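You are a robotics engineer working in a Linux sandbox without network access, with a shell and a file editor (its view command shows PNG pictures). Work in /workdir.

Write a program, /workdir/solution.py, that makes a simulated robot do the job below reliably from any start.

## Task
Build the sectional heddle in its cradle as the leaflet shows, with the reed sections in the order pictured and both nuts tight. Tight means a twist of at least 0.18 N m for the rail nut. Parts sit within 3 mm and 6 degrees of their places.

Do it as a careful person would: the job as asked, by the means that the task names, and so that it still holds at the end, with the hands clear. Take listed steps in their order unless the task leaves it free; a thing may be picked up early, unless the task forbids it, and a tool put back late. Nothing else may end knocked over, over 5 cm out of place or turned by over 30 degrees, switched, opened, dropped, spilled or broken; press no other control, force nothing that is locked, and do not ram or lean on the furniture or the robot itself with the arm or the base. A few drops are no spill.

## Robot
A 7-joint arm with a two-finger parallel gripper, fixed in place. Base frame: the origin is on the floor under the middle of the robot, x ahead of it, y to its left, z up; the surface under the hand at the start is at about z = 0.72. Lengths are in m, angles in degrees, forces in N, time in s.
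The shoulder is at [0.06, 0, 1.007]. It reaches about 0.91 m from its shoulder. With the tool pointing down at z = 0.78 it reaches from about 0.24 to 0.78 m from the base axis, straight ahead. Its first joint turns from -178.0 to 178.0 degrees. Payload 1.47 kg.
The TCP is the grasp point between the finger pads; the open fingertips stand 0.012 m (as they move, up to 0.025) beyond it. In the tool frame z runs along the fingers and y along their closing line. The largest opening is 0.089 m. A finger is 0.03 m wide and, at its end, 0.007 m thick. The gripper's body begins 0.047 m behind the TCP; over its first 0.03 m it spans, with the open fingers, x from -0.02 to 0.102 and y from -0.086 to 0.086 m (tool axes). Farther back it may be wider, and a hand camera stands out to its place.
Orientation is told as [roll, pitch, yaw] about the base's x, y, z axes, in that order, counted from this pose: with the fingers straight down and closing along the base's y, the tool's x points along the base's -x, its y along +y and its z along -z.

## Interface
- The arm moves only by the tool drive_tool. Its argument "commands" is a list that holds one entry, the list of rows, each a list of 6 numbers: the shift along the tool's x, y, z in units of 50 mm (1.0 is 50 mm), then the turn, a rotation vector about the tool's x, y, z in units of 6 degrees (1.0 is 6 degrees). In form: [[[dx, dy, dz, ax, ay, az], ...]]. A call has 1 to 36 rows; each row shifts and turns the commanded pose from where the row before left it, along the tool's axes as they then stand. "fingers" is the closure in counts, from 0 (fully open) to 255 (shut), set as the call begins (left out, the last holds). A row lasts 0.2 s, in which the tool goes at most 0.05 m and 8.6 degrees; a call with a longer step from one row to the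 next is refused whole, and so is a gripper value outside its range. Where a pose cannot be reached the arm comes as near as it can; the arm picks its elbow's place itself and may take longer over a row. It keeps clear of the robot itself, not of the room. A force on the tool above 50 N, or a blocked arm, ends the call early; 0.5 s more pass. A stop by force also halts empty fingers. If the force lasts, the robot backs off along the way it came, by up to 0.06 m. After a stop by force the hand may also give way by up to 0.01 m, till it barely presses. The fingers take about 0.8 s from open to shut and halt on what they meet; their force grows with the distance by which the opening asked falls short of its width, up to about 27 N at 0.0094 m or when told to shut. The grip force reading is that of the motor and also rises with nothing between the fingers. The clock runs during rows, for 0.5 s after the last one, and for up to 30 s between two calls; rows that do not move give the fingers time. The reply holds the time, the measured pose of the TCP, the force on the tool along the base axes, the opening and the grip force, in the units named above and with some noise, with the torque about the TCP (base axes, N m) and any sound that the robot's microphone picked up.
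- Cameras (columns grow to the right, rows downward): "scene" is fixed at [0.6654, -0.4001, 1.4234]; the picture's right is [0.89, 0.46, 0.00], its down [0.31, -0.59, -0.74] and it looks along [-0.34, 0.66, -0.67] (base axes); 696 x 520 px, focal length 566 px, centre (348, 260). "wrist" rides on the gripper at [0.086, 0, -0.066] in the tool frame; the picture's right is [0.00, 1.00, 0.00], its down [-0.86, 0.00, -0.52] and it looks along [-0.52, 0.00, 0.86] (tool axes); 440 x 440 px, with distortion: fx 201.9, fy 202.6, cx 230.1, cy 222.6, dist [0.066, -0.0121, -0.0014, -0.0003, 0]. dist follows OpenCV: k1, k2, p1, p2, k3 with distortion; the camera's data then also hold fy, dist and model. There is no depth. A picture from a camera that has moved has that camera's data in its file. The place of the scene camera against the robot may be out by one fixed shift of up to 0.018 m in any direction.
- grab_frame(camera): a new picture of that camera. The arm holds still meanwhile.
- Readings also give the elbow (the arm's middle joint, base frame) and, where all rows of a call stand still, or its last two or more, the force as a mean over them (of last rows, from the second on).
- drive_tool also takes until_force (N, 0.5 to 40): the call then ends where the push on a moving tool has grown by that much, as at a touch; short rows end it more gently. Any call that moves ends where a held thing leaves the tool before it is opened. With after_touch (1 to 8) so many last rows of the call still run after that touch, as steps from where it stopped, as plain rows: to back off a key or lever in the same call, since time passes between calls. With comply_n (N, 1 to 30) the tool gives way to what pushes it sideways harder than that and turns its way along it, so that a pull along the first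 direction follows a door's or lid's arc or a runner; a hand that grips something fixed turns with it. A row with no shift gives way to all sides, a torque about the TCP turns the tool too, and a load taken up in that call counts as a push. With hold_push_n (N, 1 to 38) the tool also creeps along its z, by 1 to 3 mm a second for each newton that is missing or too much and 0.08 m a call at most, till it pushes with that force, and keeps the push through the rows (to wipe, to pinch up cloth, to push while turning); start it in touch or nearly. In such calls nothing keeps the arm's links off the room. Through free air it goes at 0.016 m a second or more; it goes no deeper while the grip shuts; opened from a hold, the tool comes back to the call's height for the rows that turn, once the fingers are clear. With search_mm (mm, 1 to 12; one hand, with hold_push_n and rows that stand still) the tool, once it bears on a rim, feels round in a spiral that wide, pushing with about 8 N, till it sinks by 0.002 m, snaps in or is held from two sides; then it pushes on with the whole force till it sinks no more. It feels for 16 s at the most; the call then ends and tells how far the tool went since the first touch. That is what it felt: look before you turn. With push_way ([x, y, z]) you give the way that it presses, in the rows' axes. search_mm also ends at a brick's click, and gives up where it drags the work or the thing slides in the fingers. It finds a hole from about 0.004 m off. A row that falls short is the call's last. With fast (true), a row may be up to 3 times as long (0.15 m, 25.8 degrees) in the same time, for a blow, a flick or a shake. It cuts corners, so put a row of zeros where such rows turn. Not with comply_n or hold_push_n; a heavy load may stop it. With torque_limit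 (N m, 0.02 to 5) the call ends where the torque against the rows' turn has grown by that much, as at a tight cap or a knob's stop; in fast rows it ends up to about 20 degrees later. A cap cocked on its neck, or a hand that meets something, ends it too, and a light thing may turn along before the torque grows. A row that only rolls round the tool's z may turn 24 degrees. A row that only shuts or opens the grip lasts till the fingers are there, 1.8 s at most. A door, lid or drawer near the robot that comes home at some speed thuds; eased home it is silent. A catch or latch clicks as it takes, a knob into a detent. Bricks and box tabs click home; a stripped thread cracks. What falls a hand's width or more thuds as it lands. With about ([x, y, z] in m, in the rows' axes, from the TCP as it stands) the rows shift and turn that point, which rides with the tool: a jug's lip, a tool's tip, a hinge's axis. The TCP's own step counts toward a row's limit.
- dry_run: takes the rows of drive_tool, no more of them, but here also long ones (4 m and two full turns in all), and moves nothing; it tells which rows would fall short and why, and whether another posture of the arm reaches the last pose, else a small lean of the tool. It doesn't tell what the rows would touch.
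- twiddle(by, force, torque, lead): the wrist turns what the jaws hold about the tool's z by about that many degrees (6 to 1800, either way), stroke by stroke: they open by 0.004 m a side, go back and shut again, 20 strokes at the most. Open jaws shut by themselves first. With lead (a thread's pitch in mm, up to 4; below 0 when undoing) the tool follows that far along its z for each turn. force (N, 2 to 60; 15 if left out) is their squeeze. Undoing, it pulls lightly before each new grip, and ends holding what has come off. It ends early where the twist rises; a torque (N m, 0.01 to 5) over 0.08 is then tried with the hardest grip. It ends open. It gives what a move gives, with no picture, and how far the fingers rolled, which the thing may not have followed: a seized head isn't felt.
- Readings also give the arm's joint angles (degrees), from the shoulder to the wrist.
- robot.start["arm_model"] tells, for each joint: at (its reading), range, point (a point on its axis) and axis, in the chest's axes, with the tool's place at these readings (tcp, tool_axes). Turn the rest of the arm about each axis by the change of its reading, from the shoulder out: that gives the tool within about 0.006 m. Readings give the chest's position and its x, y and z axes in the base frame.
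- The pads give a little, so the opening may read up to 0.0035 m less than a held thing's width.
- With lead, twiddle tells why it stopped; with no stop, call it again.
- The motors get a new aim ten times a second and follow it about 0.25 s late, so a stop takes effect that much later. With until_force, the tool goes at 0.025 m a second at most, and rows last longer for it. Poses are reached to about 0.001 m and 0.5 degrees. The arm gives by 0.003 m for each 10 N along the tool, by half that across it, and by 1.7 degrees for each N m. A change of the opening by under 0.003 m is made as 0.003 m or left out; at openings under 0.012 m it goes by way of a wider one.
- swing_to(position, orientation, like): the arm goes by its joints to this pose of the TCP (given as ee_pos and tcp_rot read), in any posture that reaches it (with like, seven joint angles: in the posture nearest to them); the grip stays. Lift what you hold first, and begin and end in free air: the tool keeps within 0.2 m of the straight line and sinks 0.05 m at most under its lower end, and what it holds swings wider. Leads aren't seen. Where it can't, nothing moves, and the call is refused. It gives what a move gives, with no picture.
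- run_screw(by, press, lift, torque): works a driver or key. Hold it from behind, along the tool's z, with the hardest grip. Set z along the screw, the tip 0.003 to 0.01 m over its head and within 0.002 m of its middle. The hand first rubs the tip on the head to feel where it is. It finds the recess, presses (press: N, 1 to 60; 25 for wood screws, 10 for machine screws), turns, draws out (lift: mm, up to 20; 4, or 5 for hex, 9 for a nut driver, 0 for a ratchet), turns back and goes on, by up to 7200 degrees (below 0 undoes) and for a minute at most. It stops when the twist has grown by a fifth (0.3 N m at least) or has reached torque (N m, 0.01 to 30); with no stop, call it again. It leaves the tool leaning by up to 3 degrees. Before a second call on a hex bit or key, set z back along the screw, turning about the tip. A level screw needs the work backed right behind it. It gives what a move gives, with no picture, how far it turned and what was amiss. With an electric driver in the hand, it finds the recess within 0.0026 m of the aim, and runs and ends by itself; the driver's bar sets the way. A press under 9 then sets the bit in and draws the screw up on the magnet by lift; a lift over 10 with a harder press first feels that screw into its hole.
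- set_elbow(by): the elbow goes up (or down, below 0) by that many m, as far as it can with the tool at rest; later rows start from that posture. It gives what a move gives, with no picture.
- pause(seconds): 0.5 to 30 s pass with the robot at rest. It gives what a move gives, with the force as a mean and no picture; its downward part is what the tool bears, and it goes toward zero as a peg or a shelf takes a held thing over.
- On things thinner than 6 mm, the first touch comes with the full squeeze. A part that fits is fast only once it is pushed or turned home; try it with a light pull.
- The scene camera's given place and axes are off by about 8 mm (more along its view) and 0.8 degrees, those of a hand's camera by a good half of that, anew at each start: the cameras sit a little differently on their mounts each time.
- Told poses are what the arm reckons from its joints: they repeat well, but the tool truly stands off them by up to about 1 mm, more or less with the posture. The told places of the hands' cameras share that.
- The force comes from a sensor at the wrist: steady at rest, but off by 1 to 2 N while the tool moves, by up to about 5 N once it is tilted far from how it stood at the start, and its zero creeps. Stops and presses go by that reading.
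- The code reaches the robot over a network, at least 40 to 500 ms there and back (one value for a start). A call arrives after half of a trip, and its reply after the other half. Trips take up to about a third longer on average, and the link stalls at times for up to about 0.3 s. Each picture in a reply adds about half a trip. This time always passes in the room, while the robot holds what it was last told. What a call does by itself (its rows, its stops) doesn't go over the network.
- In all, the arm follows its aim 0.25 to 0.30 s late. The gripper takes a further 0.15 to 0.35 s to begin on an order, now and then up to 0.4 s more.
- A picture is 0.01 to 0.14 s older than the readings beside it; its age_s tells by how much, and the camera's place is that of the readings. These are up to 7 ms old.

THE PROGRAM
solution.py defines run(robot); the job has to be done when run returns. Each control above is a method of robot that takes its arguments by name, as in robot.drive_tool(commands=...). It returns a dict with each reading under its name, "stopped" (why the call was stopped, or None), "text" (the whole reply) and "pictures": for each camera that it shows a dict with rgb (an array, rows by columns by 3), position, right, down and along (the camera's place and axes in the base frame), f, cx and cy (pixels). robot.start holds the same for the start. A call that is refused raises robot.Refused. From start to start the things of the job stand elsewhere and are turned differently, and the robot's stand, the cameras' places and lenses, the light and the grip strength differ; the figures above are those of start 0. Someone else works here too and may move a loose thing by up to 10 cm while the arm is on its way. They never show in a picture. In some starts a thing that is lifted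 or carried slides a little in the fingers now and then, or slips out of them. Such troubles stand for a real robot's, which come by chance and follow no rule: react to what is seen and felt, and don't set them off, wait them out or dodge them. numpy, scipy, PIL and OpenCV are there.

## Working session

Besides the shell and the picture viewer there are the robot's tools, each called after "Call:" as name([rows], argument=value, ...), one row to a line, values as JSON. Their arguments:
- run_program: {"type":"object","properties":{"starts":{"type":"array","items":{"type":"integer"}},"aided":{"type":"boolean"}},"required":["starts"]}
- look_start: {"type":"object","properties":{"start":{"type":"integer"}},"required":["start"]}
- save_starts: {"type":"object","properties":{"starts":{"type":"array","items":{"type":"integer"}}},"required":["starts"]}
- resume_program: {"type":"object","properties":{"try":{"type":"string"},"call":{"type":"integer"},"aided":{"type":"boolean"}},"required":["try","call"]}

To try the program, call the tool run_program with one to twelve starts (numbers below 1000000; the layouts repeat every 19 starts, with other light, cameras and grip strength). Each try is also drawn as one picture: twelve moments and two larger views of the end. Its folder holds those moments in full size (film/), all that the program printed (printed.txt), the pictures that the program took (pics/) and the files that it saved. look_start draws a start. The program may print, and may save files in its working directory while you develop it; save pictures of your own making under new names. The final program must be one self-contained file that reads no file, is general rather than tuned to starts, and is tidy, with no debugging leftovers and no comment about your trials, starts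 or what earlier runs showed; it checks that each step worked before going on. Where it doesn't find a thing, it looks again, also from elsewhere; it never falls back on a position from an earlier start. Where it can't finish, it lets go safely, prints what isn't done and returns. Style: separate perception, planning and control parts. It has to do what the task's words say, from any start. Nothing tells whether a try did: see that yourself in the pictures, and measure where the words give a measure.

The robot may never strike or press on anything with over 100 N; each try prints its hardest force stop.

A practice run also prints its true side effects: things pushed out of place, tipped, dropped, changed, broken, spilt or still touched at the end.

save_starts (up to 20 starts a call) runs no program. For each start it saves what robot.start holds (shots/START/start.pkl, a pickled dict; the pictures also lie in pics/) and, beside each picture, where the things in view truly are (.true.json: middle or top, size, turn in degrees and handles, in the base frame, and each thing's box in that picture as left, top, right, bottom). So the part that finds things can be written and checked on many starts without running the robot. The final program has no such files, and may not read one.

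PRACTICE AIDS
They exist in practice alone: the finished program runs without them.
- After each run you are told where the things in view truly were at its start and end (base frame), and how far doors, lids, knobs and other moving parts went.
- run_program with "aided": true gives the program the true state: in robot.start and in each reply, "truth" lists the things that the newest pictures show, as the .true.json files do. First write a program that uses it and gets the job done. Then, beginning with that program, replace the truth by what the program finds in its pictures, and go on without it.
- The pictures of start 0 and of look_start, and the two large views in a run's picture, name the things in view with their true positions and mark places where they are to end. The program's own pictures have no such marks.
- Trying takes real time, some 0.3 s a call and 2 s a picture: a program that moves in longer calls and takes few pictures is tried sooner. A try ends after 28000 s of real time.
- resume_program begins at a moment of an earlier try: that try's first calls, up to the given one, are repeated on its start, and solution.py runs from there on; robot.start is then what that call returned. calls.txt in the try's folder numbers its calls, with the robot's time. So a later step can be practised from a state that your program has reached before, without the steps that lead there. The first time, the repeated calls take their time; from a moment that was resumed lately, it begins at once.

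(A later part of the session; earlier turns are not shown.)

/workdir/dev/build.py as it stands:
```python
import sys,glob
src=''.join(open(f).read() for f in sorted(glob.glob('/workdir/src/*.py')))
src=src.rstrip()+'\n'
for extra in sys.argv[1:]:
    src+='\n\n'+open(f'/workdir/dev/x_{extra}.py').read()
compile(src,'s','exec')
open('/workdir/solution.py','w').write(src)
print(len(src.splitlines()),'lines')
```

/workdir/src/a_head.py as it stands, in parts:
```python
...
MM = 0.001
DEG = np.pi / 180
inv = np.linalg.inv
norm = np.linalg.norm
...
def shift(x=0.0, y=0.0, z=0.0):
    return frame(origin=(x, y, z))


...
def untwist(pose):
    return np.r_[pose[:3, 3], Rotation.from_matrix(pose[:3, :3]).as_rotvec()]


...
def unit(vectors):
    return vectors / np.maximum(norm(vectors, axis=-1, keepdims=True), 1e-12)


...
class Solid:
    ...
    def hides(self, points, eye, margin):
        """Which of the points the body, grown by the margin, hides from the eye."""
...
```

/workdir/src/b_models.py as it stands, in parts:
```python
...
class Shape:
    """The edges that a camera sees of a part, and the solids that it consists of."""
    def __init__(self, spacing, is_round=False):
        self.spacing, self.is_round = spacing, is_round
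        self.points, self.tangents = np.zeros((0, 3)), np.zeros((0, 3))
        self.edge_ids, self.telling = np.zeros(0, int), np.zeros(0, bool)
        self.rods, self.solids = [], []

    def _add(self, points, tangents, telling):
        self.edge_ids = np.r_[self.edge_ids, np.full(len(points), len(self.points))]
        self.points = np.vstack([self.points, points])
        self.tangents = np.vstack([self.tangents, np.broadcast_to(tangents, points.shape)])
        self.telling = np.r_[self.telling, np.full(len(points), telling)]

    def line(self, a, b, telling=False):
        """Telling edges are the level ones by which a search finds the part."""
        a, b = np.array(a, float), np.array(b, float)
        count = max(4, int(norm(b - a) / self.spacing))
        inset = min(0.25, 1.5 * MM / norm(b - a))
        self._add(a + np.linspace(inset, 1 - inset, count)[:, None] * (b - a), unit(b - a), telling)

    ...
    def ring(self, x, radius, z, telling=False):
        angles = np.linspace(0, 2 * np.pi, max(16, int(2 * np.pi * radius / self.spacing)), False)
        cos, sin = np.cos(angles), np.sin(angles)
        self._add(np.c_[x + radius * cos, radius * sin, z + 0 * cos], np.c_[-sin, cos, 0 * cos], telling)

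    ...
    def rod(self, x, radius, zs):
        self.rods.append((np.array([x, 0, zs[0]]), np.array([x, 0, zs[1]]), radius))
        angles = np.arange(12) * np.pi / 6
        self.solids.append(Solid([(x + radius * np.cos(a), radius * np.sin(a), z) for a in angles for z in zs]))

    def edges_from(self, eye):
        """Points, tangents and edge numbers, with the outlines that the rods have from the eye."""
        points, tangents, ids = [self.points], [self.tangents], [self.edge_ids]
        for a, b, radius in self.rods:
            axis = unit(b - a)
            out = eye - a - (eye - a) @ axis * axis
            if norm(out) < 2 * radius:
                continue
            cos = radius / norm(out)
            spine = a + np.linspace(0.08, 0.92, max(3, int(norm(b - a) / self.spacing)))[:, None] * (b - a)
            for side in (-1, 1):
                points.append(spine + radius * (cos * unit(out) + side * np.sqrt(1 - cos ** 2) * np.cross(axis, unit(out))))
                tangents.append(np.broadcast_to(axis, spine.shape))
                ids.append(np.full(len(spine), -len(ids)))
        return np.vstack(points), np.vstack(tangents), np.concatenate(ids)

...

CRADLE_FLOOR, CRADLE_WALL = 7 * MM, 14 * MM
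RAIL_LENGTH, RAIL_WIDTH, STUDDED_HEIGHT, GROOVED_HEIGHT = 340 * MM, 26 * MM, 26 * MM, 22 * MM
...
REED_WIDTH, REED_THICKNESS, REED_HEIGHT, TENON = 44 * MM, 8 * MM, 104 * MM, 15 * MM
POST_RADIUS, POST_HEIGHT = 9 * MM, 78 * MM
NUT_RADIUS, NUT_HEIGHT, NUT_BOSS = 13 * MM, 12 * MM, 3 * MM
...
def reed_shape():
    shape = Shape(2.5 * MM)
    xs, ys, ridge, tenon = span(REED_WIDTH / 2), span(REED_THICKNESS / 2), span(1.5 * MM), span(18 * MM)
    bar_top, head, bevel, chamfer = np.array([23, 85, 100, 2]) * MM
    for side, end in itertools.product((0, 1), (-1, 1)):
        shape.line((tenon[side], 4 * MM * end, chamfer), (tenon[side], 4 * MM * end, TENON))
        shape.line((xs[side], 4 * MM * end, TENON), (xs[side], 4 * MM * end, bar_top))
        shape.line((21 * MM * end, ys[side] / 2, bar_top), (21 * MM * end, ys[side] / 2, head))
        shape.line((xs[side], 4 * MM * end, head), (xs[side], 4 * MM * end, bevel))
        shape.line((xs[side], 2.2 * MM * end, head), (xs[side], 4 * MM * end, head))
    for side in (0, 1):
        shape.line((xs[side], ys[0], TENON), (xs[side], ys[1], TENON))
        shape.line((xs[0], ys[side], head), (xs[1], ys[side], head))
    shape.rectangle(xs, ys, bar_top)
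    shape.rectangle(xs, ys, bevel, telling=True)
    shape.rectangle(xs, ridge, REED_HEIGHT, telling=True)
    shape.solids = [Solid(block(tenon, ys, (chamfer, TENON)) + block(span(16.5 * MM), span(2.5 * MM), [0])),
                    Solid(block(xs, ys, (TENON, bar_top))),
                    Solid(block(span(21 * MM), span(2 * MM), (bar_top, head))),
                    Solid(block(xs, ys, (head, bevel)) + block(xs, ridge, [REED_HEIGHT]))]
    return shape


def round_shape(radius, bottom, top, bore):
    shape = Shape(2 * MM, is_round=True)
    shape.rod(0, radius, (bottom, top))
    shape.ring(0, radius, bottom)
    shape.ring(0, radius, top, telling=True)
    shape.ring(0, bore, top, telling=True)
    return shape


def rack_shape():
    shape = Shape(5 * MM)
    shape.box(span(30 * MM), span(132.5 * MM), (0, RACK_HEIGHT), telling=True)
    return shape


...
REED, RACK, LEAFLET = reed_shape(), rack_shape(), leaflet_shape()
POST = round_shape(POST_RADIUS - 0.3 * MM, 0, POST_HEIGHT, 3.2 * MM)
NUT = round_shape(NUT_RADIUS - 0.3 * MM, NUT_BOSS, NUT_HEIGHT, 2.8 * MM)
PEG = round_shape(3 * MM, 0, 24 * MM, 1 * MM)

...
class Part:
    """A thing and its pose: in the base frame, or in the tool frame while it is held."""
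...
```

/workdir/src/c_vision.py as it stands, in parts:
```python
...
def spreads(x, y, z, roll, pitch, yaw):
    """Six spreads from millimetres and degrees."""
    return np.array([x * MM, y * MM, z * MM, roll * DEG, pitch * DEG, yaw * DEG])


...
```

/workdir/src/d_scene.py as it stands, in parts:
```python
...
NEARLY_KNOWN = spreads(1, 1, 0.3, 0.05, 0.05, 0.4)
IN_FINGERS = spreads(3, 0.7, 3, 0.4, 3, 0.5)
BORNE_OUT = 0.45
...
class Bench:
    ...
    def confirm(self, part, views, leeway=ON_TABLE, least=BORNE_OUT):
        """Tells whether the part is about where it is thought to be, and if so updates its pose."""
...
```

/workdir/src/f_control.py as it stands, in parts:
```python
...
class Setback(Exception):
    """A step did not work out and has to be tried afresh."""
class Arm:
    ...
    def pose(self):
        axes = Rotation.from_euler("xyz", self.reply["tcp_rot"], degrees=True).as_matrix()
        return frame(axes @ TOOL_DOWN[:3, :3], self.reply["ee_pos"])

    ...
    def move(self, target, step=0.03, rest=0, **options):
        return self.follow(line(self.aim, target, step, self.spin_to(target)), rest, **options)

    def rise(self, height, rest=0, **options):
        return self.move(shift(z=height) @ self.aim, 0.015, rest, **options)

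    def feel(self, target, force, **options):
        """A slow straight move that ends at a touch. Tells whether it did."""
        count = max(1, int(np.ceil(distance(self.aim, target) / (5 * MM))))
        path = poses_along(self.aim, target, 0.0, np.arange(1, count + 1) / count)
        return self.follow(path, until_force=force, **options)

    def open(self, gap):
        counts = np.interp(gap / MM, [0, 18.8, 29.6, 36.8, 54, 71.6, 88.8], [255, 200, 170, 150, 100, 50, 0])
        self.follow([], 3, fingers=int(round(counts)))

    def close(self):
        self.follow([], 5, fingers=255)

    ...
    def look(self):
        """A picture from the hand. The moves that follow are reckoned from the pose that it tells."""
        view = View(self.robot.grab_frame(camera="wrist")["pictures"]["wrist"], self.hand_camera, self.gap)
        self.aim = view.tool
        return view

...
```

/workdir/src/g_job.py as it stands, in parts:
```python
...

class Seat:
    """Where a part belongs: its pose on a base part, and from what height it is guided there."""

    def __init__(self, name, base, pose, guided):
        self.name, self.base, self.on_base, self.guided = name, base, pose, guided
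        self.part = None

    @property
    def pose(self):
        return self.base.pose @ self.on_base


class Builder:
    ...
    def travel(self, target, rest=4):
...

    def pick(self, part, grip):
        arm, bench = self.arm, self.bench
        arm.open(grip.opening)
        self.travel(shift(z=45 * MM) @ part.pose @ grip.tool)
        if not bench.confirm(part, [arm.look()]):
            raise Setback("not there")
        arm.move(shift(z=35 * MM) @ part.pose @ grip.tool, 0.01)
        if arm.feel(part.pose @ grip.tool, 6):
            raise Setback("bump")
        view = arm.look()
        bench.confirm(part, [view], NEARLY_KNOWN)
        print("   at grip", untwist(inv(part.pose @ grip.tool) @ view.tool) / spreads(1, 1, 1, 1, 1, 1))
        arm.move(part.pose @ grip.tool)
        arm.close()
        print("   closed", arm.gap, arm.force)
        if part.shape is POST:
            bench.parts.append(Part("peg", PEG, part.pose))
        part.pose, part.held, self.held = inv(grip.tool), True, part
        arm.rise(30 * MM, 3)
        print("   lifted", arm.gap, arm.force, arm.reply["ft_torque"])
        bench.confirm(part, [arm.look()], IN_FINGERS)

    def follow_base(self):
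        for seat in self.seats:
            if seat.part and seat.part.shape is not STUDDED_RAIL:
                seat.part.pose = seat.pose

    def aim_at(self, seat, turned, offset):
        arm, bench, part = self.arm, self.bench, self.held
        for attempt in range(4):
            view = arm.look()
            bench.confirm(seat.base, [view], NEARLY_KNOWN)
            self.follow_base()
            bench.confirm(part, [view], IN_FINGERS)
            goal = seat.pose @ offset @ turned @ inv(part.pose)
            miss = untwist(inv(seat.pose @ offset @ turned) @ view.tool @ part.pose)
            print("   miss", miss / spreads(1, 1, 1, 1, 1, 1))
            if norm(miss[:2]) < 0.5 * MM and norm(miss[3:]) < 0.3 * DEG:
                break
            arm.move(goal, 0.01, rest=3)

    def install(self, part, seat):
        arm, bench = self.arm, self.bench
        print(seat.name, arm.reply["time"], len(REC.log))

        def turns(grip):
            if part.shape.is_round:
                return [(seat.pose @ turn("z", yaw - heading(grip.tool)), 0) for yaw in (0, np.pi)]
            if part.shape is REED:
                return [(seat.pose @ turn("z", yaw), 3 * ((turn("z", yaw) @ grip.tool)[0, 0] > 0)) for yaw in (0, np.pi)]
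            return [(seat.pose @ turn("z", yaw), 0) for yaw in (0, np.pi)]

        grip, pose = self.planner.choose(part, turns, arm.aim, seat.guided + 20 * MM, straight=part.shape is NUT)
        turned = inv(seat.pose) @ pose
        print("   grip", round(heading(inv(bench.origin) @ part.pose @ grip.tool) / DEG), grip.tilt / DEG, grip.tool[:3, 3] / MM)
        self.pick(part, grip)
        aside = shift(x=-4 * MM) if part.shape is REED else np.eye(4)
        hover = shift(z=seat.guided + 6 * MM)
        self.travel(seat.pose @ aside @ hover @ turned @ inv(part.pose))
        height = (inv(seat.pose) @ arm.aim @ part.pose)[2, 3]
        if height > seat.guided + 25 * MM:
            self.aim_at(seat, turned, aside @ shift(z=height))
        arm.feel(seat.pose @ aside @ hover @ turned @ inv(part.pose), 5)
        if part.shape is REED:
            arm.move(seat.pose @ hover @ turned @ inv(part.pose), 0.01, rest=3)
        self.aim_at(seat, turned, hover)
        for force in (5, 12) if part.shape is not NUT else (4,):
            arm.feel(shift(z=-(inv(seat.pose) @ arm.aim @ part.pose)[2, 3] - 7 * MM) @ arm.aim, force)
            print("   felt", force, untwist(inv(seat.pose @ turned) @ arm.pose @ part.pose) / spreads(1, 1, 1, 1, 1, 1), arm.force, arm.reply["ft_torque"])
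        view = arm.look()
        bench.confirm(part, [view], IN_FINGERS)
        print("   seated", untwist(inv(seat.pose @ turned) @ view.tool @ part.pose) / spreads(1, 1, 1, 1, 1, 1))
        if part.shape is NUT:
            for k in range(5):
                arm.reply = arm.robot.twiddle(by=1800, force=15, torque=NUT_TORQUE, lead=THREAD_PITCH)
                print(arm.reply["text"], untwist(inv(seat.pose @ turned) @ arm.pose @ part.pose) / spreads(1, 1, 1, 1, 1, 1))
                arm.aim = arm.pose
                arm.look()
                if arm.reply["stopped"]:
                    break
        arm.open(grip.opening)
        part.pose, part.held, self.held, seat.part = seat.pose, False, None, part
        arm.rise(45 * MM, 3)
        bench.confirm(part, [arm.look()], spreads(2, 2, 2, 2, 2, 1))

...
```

View /workdir/v/a.png

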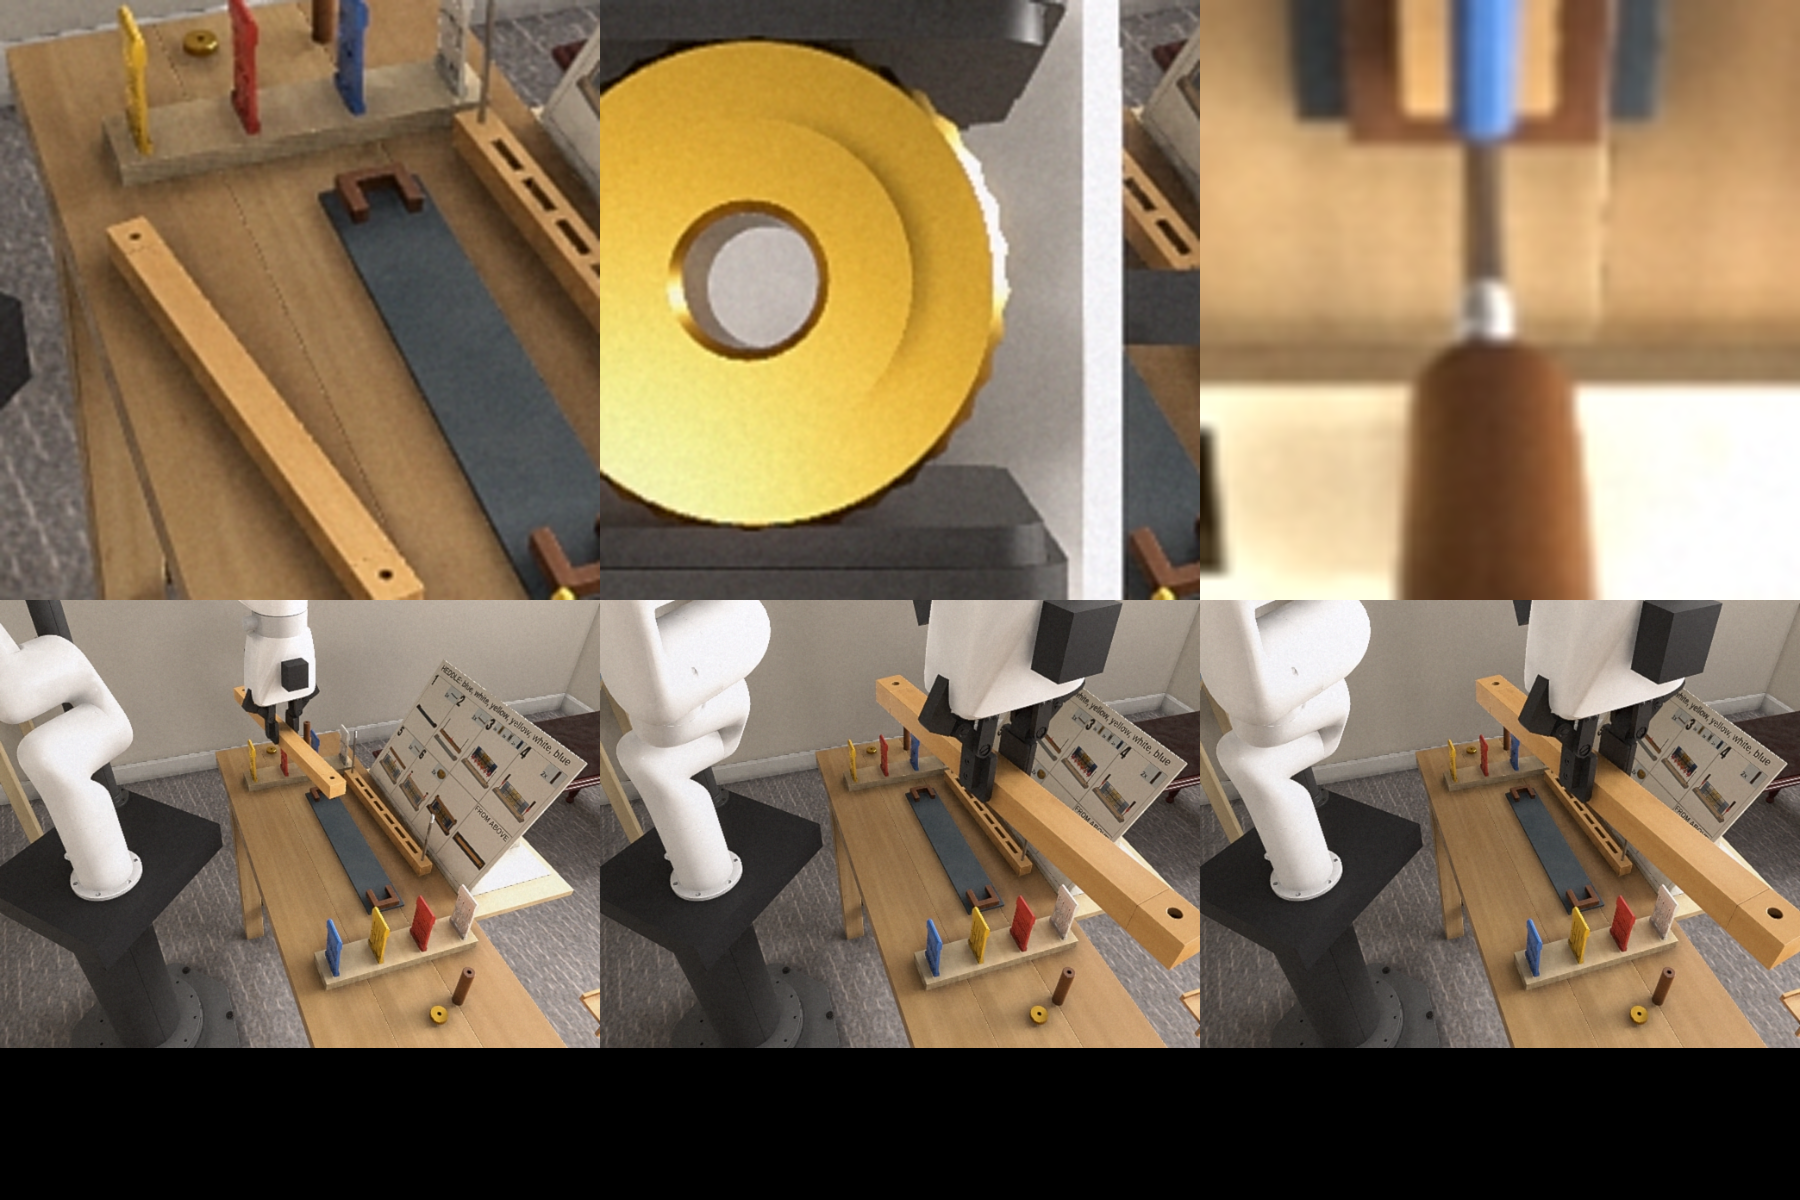

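```bash
cd /workdir; python3 - <<'EOF'
s=open('src/b_models.py').read()
s=s.replace("CRADLE_FLOOR, CRADLE_WALL = 7 * MM, 14 * MM","CRADLE_FLOOR, CRADLE_WALL = 8 * MM, 13 * MM")
s=s.replace('''        self.edge_ids, self.telling = np.zeros(0, int), np.zeros(0, bool)
''','''        self.edge_ids, self.telling, self.faint = np.zeros(0, int), np.zeros(0, bool), np.zeros(0, bool)
''')
s=s.replace('''    def _add(self, points, tangents, telling):
''','''    def _add(self, points, tangents, telling, faint=False):
        self.faint = np.r_[self.faint, np.full(len(points), faint)]
''')
s=s.replace('''    def line(self, a, b, telling=False):
        """Telling edges are the level ones by which a search finds the part."""''','''    def line(self, a, b, telling=False, faint=False):
        """A search goes by the telling edges, which are level. Faint ones only show against other things."""''')
s=s.replace("unit(b - a), telling)","unit(b - a), telling, faint)")
s=s.replace('''        points, tangents, ids = [self.points], [self.tangents], [self.edge_ids]
''','''        shown = ~self.faint
        for point, index in zip(self.points[self.faint], np.flatnonzero(self.faint)):
            behind = point + np.outer([0.3 * MM, 0.1], unit(point - eye))
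            shown[index] = not any(solid.hides(behind[:1], behind[1], 0)[0] for solid in self.solids)
        points, tangents, ids = [self.points[shown]], [self.tangents[shown]], [self.edge_ids[shown]]
''')
s=s.replace('''        shape.line((xs[side], ys[0], TENON), (xs[side], ys[1], TENON))
''','''        shape.line((xs[side], ys[0], TENON), (xs[side], ys[1], TENON), faint=True)
        shape.line((tenon[side], ys[0], chamfer), (tenon[side], ys[1], chamfer), faint=True)
''')
a=s.index('def round_shape');b=s.index('def rack_shape')
s=s[:a]+'''def round_shape(radius, bottom, top, face, bore):
    shape = Shape(2 * MM, is_round=True)
    shape.rod(0, radius, (bottom, top))
    shape.ring(0, radius, bottom)
    shape.ring(0, face, top, telling=True)
    shape.ring(0, bore, top, telling=True)
    return shape


'''+s[b:]
s=s.replace("POST = round_shape(POST_RADIUS - 0.3 * MM, 0, POST_HEIGHT, 3.2 * MM)","POST = round_shape(8.6 * MM, 0, POST_HEIGHT, 8.2 * MM, 3.2 * MM)")
s=s.replace("NUT = round_shape(NUT_RADIUS - 0.3 * MM, NUT_BOSS, NUT_HEIGHT, 2.8 * MM)","NUT = round_shape(12.7 * MM, NUT_BOSS, NUT_HEIGHT, 12.5 * MM, 2.8 * MM)")
s=s.replace("PEG = round_shape(3 * MM, 0, 24 * MM, 1 * MM)","PEG = round_shape(3 * MM, 0, 24 * MM, 3 * MM, 1 * MM)")
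open('src/b_models.py','w').write(s)

s=open('src/d_scene.py').read()
s=s.replace("IN_FINGERS = spreads(3, 0.7, 3, 0.4, 3, 0.5)","IN_FINGERS = spreads(1, 0.7, 0.05, 0.4, 1, 0.15)\nSLIDING = spreads(3, 0.7, 3, 0.4, 3, 0.15)")
open('src/d_scene.py','w').write(s)

s=open('src/f_control.py').read()
s=s.replace('''    def open(self, gap):''','''    def grope(self, width, force):
        """Presses down and feels round for the mouth of a hole."""
        down = self.aim[:3, :3].T @ [0, 0, -1]
        self.reply = self.robot.drive_tool(commands=[[[0] * 6] * 5], hold_push_n=force, search_mm=width / MM,
                                           push_way=down.tolist())
        self.aim = self.pose

    def open(self, gap):''')
open('src/f_control.py','w').write(s)

s=open('src/g_job.py').read()
a=s.index('    def pick(');b=s.index('    def follow_base')
s=s[:a]+'''    def pick(self, part, grip):
        arm, bench = self.arm, self.bench
        arm.open(grip.opening)
        self.travel(shift(z=45 * MM) @ part.pose @ grip.tool)
        views = [arm.look()]
        if not bench.confirm(part, views):
            raise Setback("not there")
        arm.move(shift(z=35 * MM) @ part.pose @ grip.tool, 0.01)
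        if arm.feel(part.pose @ grip.tool, 6):
            raise Setback("bump")
        views.append(arm.look())
        bench.confirm(part, views, NEARLY_KNOWN)
        arm.close()
        view = arm.look()
        print("   closed", arm.gap, untwist(inv(part.pose @ grip.tool) @ view.tool) / spreads(1, 1, 1, 1, 1, 1))
        if part.shape is POST:
            bench.parts.append(Part("peg", PEG, part.pose))
        part.pose, part.held, self.held = inv(view.tool) @ part.pose, True, part
        arm.rise(30 * MM, 3)
        view = arm.look()
        bench.confirm(part, [view], SLIDING, 2)
        bench.confirm(part, [view], IN_FINGERS)

'''+s[b:]
a=s.index('    def aim_at(');b=s.index('    def install')
s=s[:a]+'''    def aim_at(self, seat, turned, offset, tolerance):
        arm, bench, part = self.arm, self.bench, self.held
        for attempt in range(4):
            view = arm.look()
            if attempt == 0:
                bench.confirm(seat.base, [view], NEARLY_KNOWN)
                self.follow_base()
                bench.confirm(part, [view], IN_FINGERS)
            goal = seat.pose @ offset @ turned @ inv(part.pose)
            miss = untwist(inv(seat.pose @ offset) @ view.tool @ part.pose @ inv(turned))
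            print("   miss", miss / spreads(1, 1, 1, 1, 1, 1))
            if norm(miss[:2]) < tolerance and norm(miss[3:]) < 0.6 * DEG:
                break
            if norm(miss[3:]) < 0.6 * DEG:
                goal = shift(*(seat.pose[:3, :3] @ -miss[:3])) @ view.tool
            arm.move(goal, 0.01, rest=2)

    def left(self, seat, turned):
        view = self.arm.look()
        miss = untwist(inv(seat.pose) @ view.tool @ self.held.pose @ inv(turned))
        print("   left", miss / spreads(1, 1, 1, 1, 1, 1), self.arm.force, self.arm.reply["ft_torque"])
        self.bench.confirm(self.held, [view], SLIDING, 2)
        return miss[2]

'''+s[b:]
a=s.index('        if height > seat.guided');b=s.index('        if part.shape is NUT:\n            for k')
s=s[:a]+'''        if height > seat.guided + 25 * MM:
            self.aim_at(seat, turned, aside @ shift(z=height), 1.2 * MM)
        arm.feel(seat.pose @ aside @ hover @ turned @ inv(part.pose), 5)
        if part.shape is REED:
            arm.move(seat.pose @ hover @ turned @ inv(part.pose), 0.01, rest=3)
        self.aim_at(seat, turned, hover @ shift(*OFF.pop(0)), 0.6 * MM)
        arm.feel(shift(z=-seat.guided - 11 * MM) @ arm.aim, 5)
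        left = self.left(seat, turned)
        for _ in range(2):
            if left > seat.guided - 5 * MM and part.shape is not NUT:
                arm.grope(4 * MM, 8)
                print("   grope", arm.reply["text"].split("\\n")[9:], arm.reply["stopped"])
                left = self.left(seat, turned)
        if left > seat.guided - 5 * MM and part.shape is not NUT:
            raise Setback("rim")
        if part.shape is not NUT:
            arm.feel(shift(z=-left - 7 * MM) @ arm.aim, 12)
            left = self.left(seat, turned)
'''+s[b:]
s=s.replace("hover = shift(z=seat.guided + 6 * MM)","hover = shift(z=seat.guided + 4 * MM)")
s=s.replace("class Seat:","OFF = [np.array(x) * MM for x in [(2, 2), (0, 0), (0, 0), (2.5, 0), (0, 2.5), (-2.5, 0), (-2, -2), (0, 0), (2, 1), (0, 0), (0, 0), (0, 0)]]\n\n\nclass Seat:")
s=s.replace('''                print(arm.reply["text"], untwist''','''                print(arm.reply["text"].split("\\n")[9:], arm.reply["joint angles"], arm.reply["time"], arm.force, arm.gap, untwist''')
open('src/g_job.py','w').write(s)
EOF
cat > dev/show.sh <<'EOF'
#!/bin/bash
sed 's/drive_tool stopped: stopped in row \([0-9]*\): the force on the tool changed by as much as was asked; the commanded pose now lies on the row.s line, as far along as the tool got/TOUCH \1/; s/  */ /g' /workdir/runs/$1/printed.txt
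EOF
chmod +x dev/show.sh; python3 dev/build.py rec
```

```text
1314 lines
```

Call:
run_program(starts=[3])

```text
start 3: the program ran to its end; ended at 314 s after 164 calls; force stops 0; side effects: sh reed2 is still touched; picture: runs/009_start3/film.png
truly, at the start (base frame, m): studded rail middle [0.539, 0.079, 0.789], turned -87.0 degrees; blue reed section middle [0.475, 0.385, 0.775], turned -90.0 degrees; white reed section middle [0.55, -0.145, 0.775], turned -90.0 degrees; yellow reed section middle [0.325, 0.385, 0.775], turned -90.0 degrees; yellow reed section middle [0.4, -0.145, 0.775], turned -90.0 degrees; white reed section middle [0.55, 0.385, 0.775], turned -90.0 degrees; blue reed section middle [0.325, -0.145, 0.775], turned -90.0 degrees; end post middle [0.49, 0.49, 0.759], turned -90.0 degrees; end post middle [0.49, -0.25, 0.759], turned -90.0 degrees; grooved rail middle [0.36, 0.074, 0.731], turned -96.0 degrees; rail nut middle [0.579, 0.464, 0.726], turned -127.0 degrees; rail nut middle [0.389, -0.227, 0.726], turned 135.0 degrees; red reed section middle [0.475, -0.145, 0.775], turned -90.0 degrees; heddle cradle middle [0.46, 0.12, 0.73], turned -90.0 degrees; sectional heddle leaflet middle [0.704, 0.12, 0.853], turned -90.0 degrees
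truly, at the end (base frame, m): studded rail middle [0.46, 0.121, 0.797], turned -90.0 degrees; blue reed section middle [0.475, 0.385, 0.775], turned -90.0 degrees; white reed section middle [0.459, 0.051, 0.791], turned -90.0 degrees; yellow reed section middle [0.464, 0.142, 0.806], turned -91.0 degrees; yellow reed section middle [0.459, 0.097, 0.791], turned -90.0 degrees; white reed section middle [0.55, 0.385, 0.775], turned -90.0 degrees; blue reed section middle [0.459, 0.005, 0.791], turned -90.0 degrees; end post middle [0.49, 0.49, 0.759], turned -90.0 degrees; end post middle [0.49, -0.25, 0.759], turned -90.0 degrees; grooved rail middle [0.36, 0.074, 0.731], turned -96.0 degrees; rail nut middle [0.579, 0.464, 0.726], turned -127.0 degrees; rail nut middle [0.389, -0.227, 0.726], turned 135.0 degrees; heddle cradle middle [0.46, 0.12, 0.73], turned -90.0 degrees; sectional heddle leaflet middle [0.704, 0.12, 0.853], turned -90.0 degrees; red reed section middle [0.4, 0.385, 0.775], turned -90.0 degrees; red reed section middle [0.475, -0.145, 0.775], turned -90.0 degrees
0.41 -0.07  0.    0.    0.51]
   confirm yellow reed 0.72 [-0.59 -0.08 -0.22  0.01 -0.    0.07]
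   closed 0.008 [-0.74  0.03  0.31  0.06 -0.1   0.35]
   confirm yellow reed 0.68 [ 0.37  0.09 -0.73  0.05  0.19 -0.02]
   confirm yellow reed 0.7 [ 0.09  0.08 -0.    0.05  0.08 -0.02]
   confirm studded rail 0.92 [-0.67  0.74  0.01  0.01 -0.    0.07]
   confirm yellow reed 0.5 [-0.14 -0.09 -0.   -0.04 -0.35 -0.  ]
   miss [ 0.74 -0.97  0.25  0.15 -0.12  0.19]
   miss [ 0.26 -0.15  0.37  0.16 -0.13  0.19]
   confirm studded rail 0.93 [-0.09  0.17  0.13  0.    0.   -0.08]
   confirm yellow reed 0.62 [ 0.21 -0.08 -0.   -0.02 -0.06  0.  ]
   miss [ 0.4  -3.06  0.26  0.02 -0.18 -0.1 ]
   miss [ 0.12 -0.11  0.09  0.02 -0.19 -0.08]
   [159] drive_tool stopped: stopped in row 3: the force on the tool changed by as much as was asked; the commanded pose now lies on the row's line, as far along as the tool got F=[-0.1, -0.7, 0.3]
   left [ 0.22  2.69 14.26  0.05 -0.16 -0.09] [-0.1 -0.7  0.3] [0.13, -0.06, 0.01]
   confirm yellow reed 0.56 [ 0.97 -0.27 -0.4  -0.22 -0.34  0.  ]
   grope ['elbow: [0.115, 0.0181, 1.2992]', "joints allow a turn about the tool's z of: [240.0, -100.0]", 'the tool went since the first touch: [-0.0006, -0.0009, -0.0007]', 'chest position: [-0.0001, 0.0, 1.0071]', 'chest axes: [[1.0, 0.0, 0.0001], [0.0, 1.0, 0.0], [-0.0001, 0.0, 1.0]]'] None
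   left [ 0.29  4.36 13.65  0.61 -0.02 -0.04] [ 0.7 -1.3  7.8] [0.23, -0.07, 0.0]
   confirm yellow reed 0.5 [ 0.63 -0.16  0.18 -0.14 -0.02 -0.01]
   grope ['elbow: [0.1141, 0.018, 1.2992]', "joints allow a turn about the tool's z of: [240.0, -100.0]", 'the tool went since the first touch: [-0.0009, -0.0009, -0.0008]', 'chest position: [-0.0001, 0.0, 1.0071]', 'chest axes: [[1.0, 0.0, 0.0001], [0.0, 1.0, 0.0], [-0.0001, 0.0, 1.0]]'] None
   left [ 1.22  3.28 12.75  0.66 -0.03 -0.36] [ 0.8 -0.9  7.6] [0.14, -0.15, -0.01]
   confirm yellow reed 0.49 [ 0.38 -0.25  1.04 -0.19 -0.07  0.01]
Traceback (most recent call last):
  File "solution.py", line 1311, in run
    try: _run(rec)
         ~~~~^^^^^
  File "solution.py", line 1289, in run
    Builder(robot).build()
    ~~~~~~~~~~~~~~~~~~~~^^
  File "solution.py", line 1285, in build
    self.install(min(free, key=lambda part: distance(part.pose, seat.pose)), seat)
    ~~~~~~~~~~~~^^^^^^^^^^^^^^^^^^^^^^^^^^^^^^^^^^^^^^^^^^^^^^^^^^^^^^^^^^^^^^^^^^
  File "solution.py", line 1255, in install
    raise Setback("rim")
<run_path>.Setback: rim

cpu 21.364242061 calls 165
```

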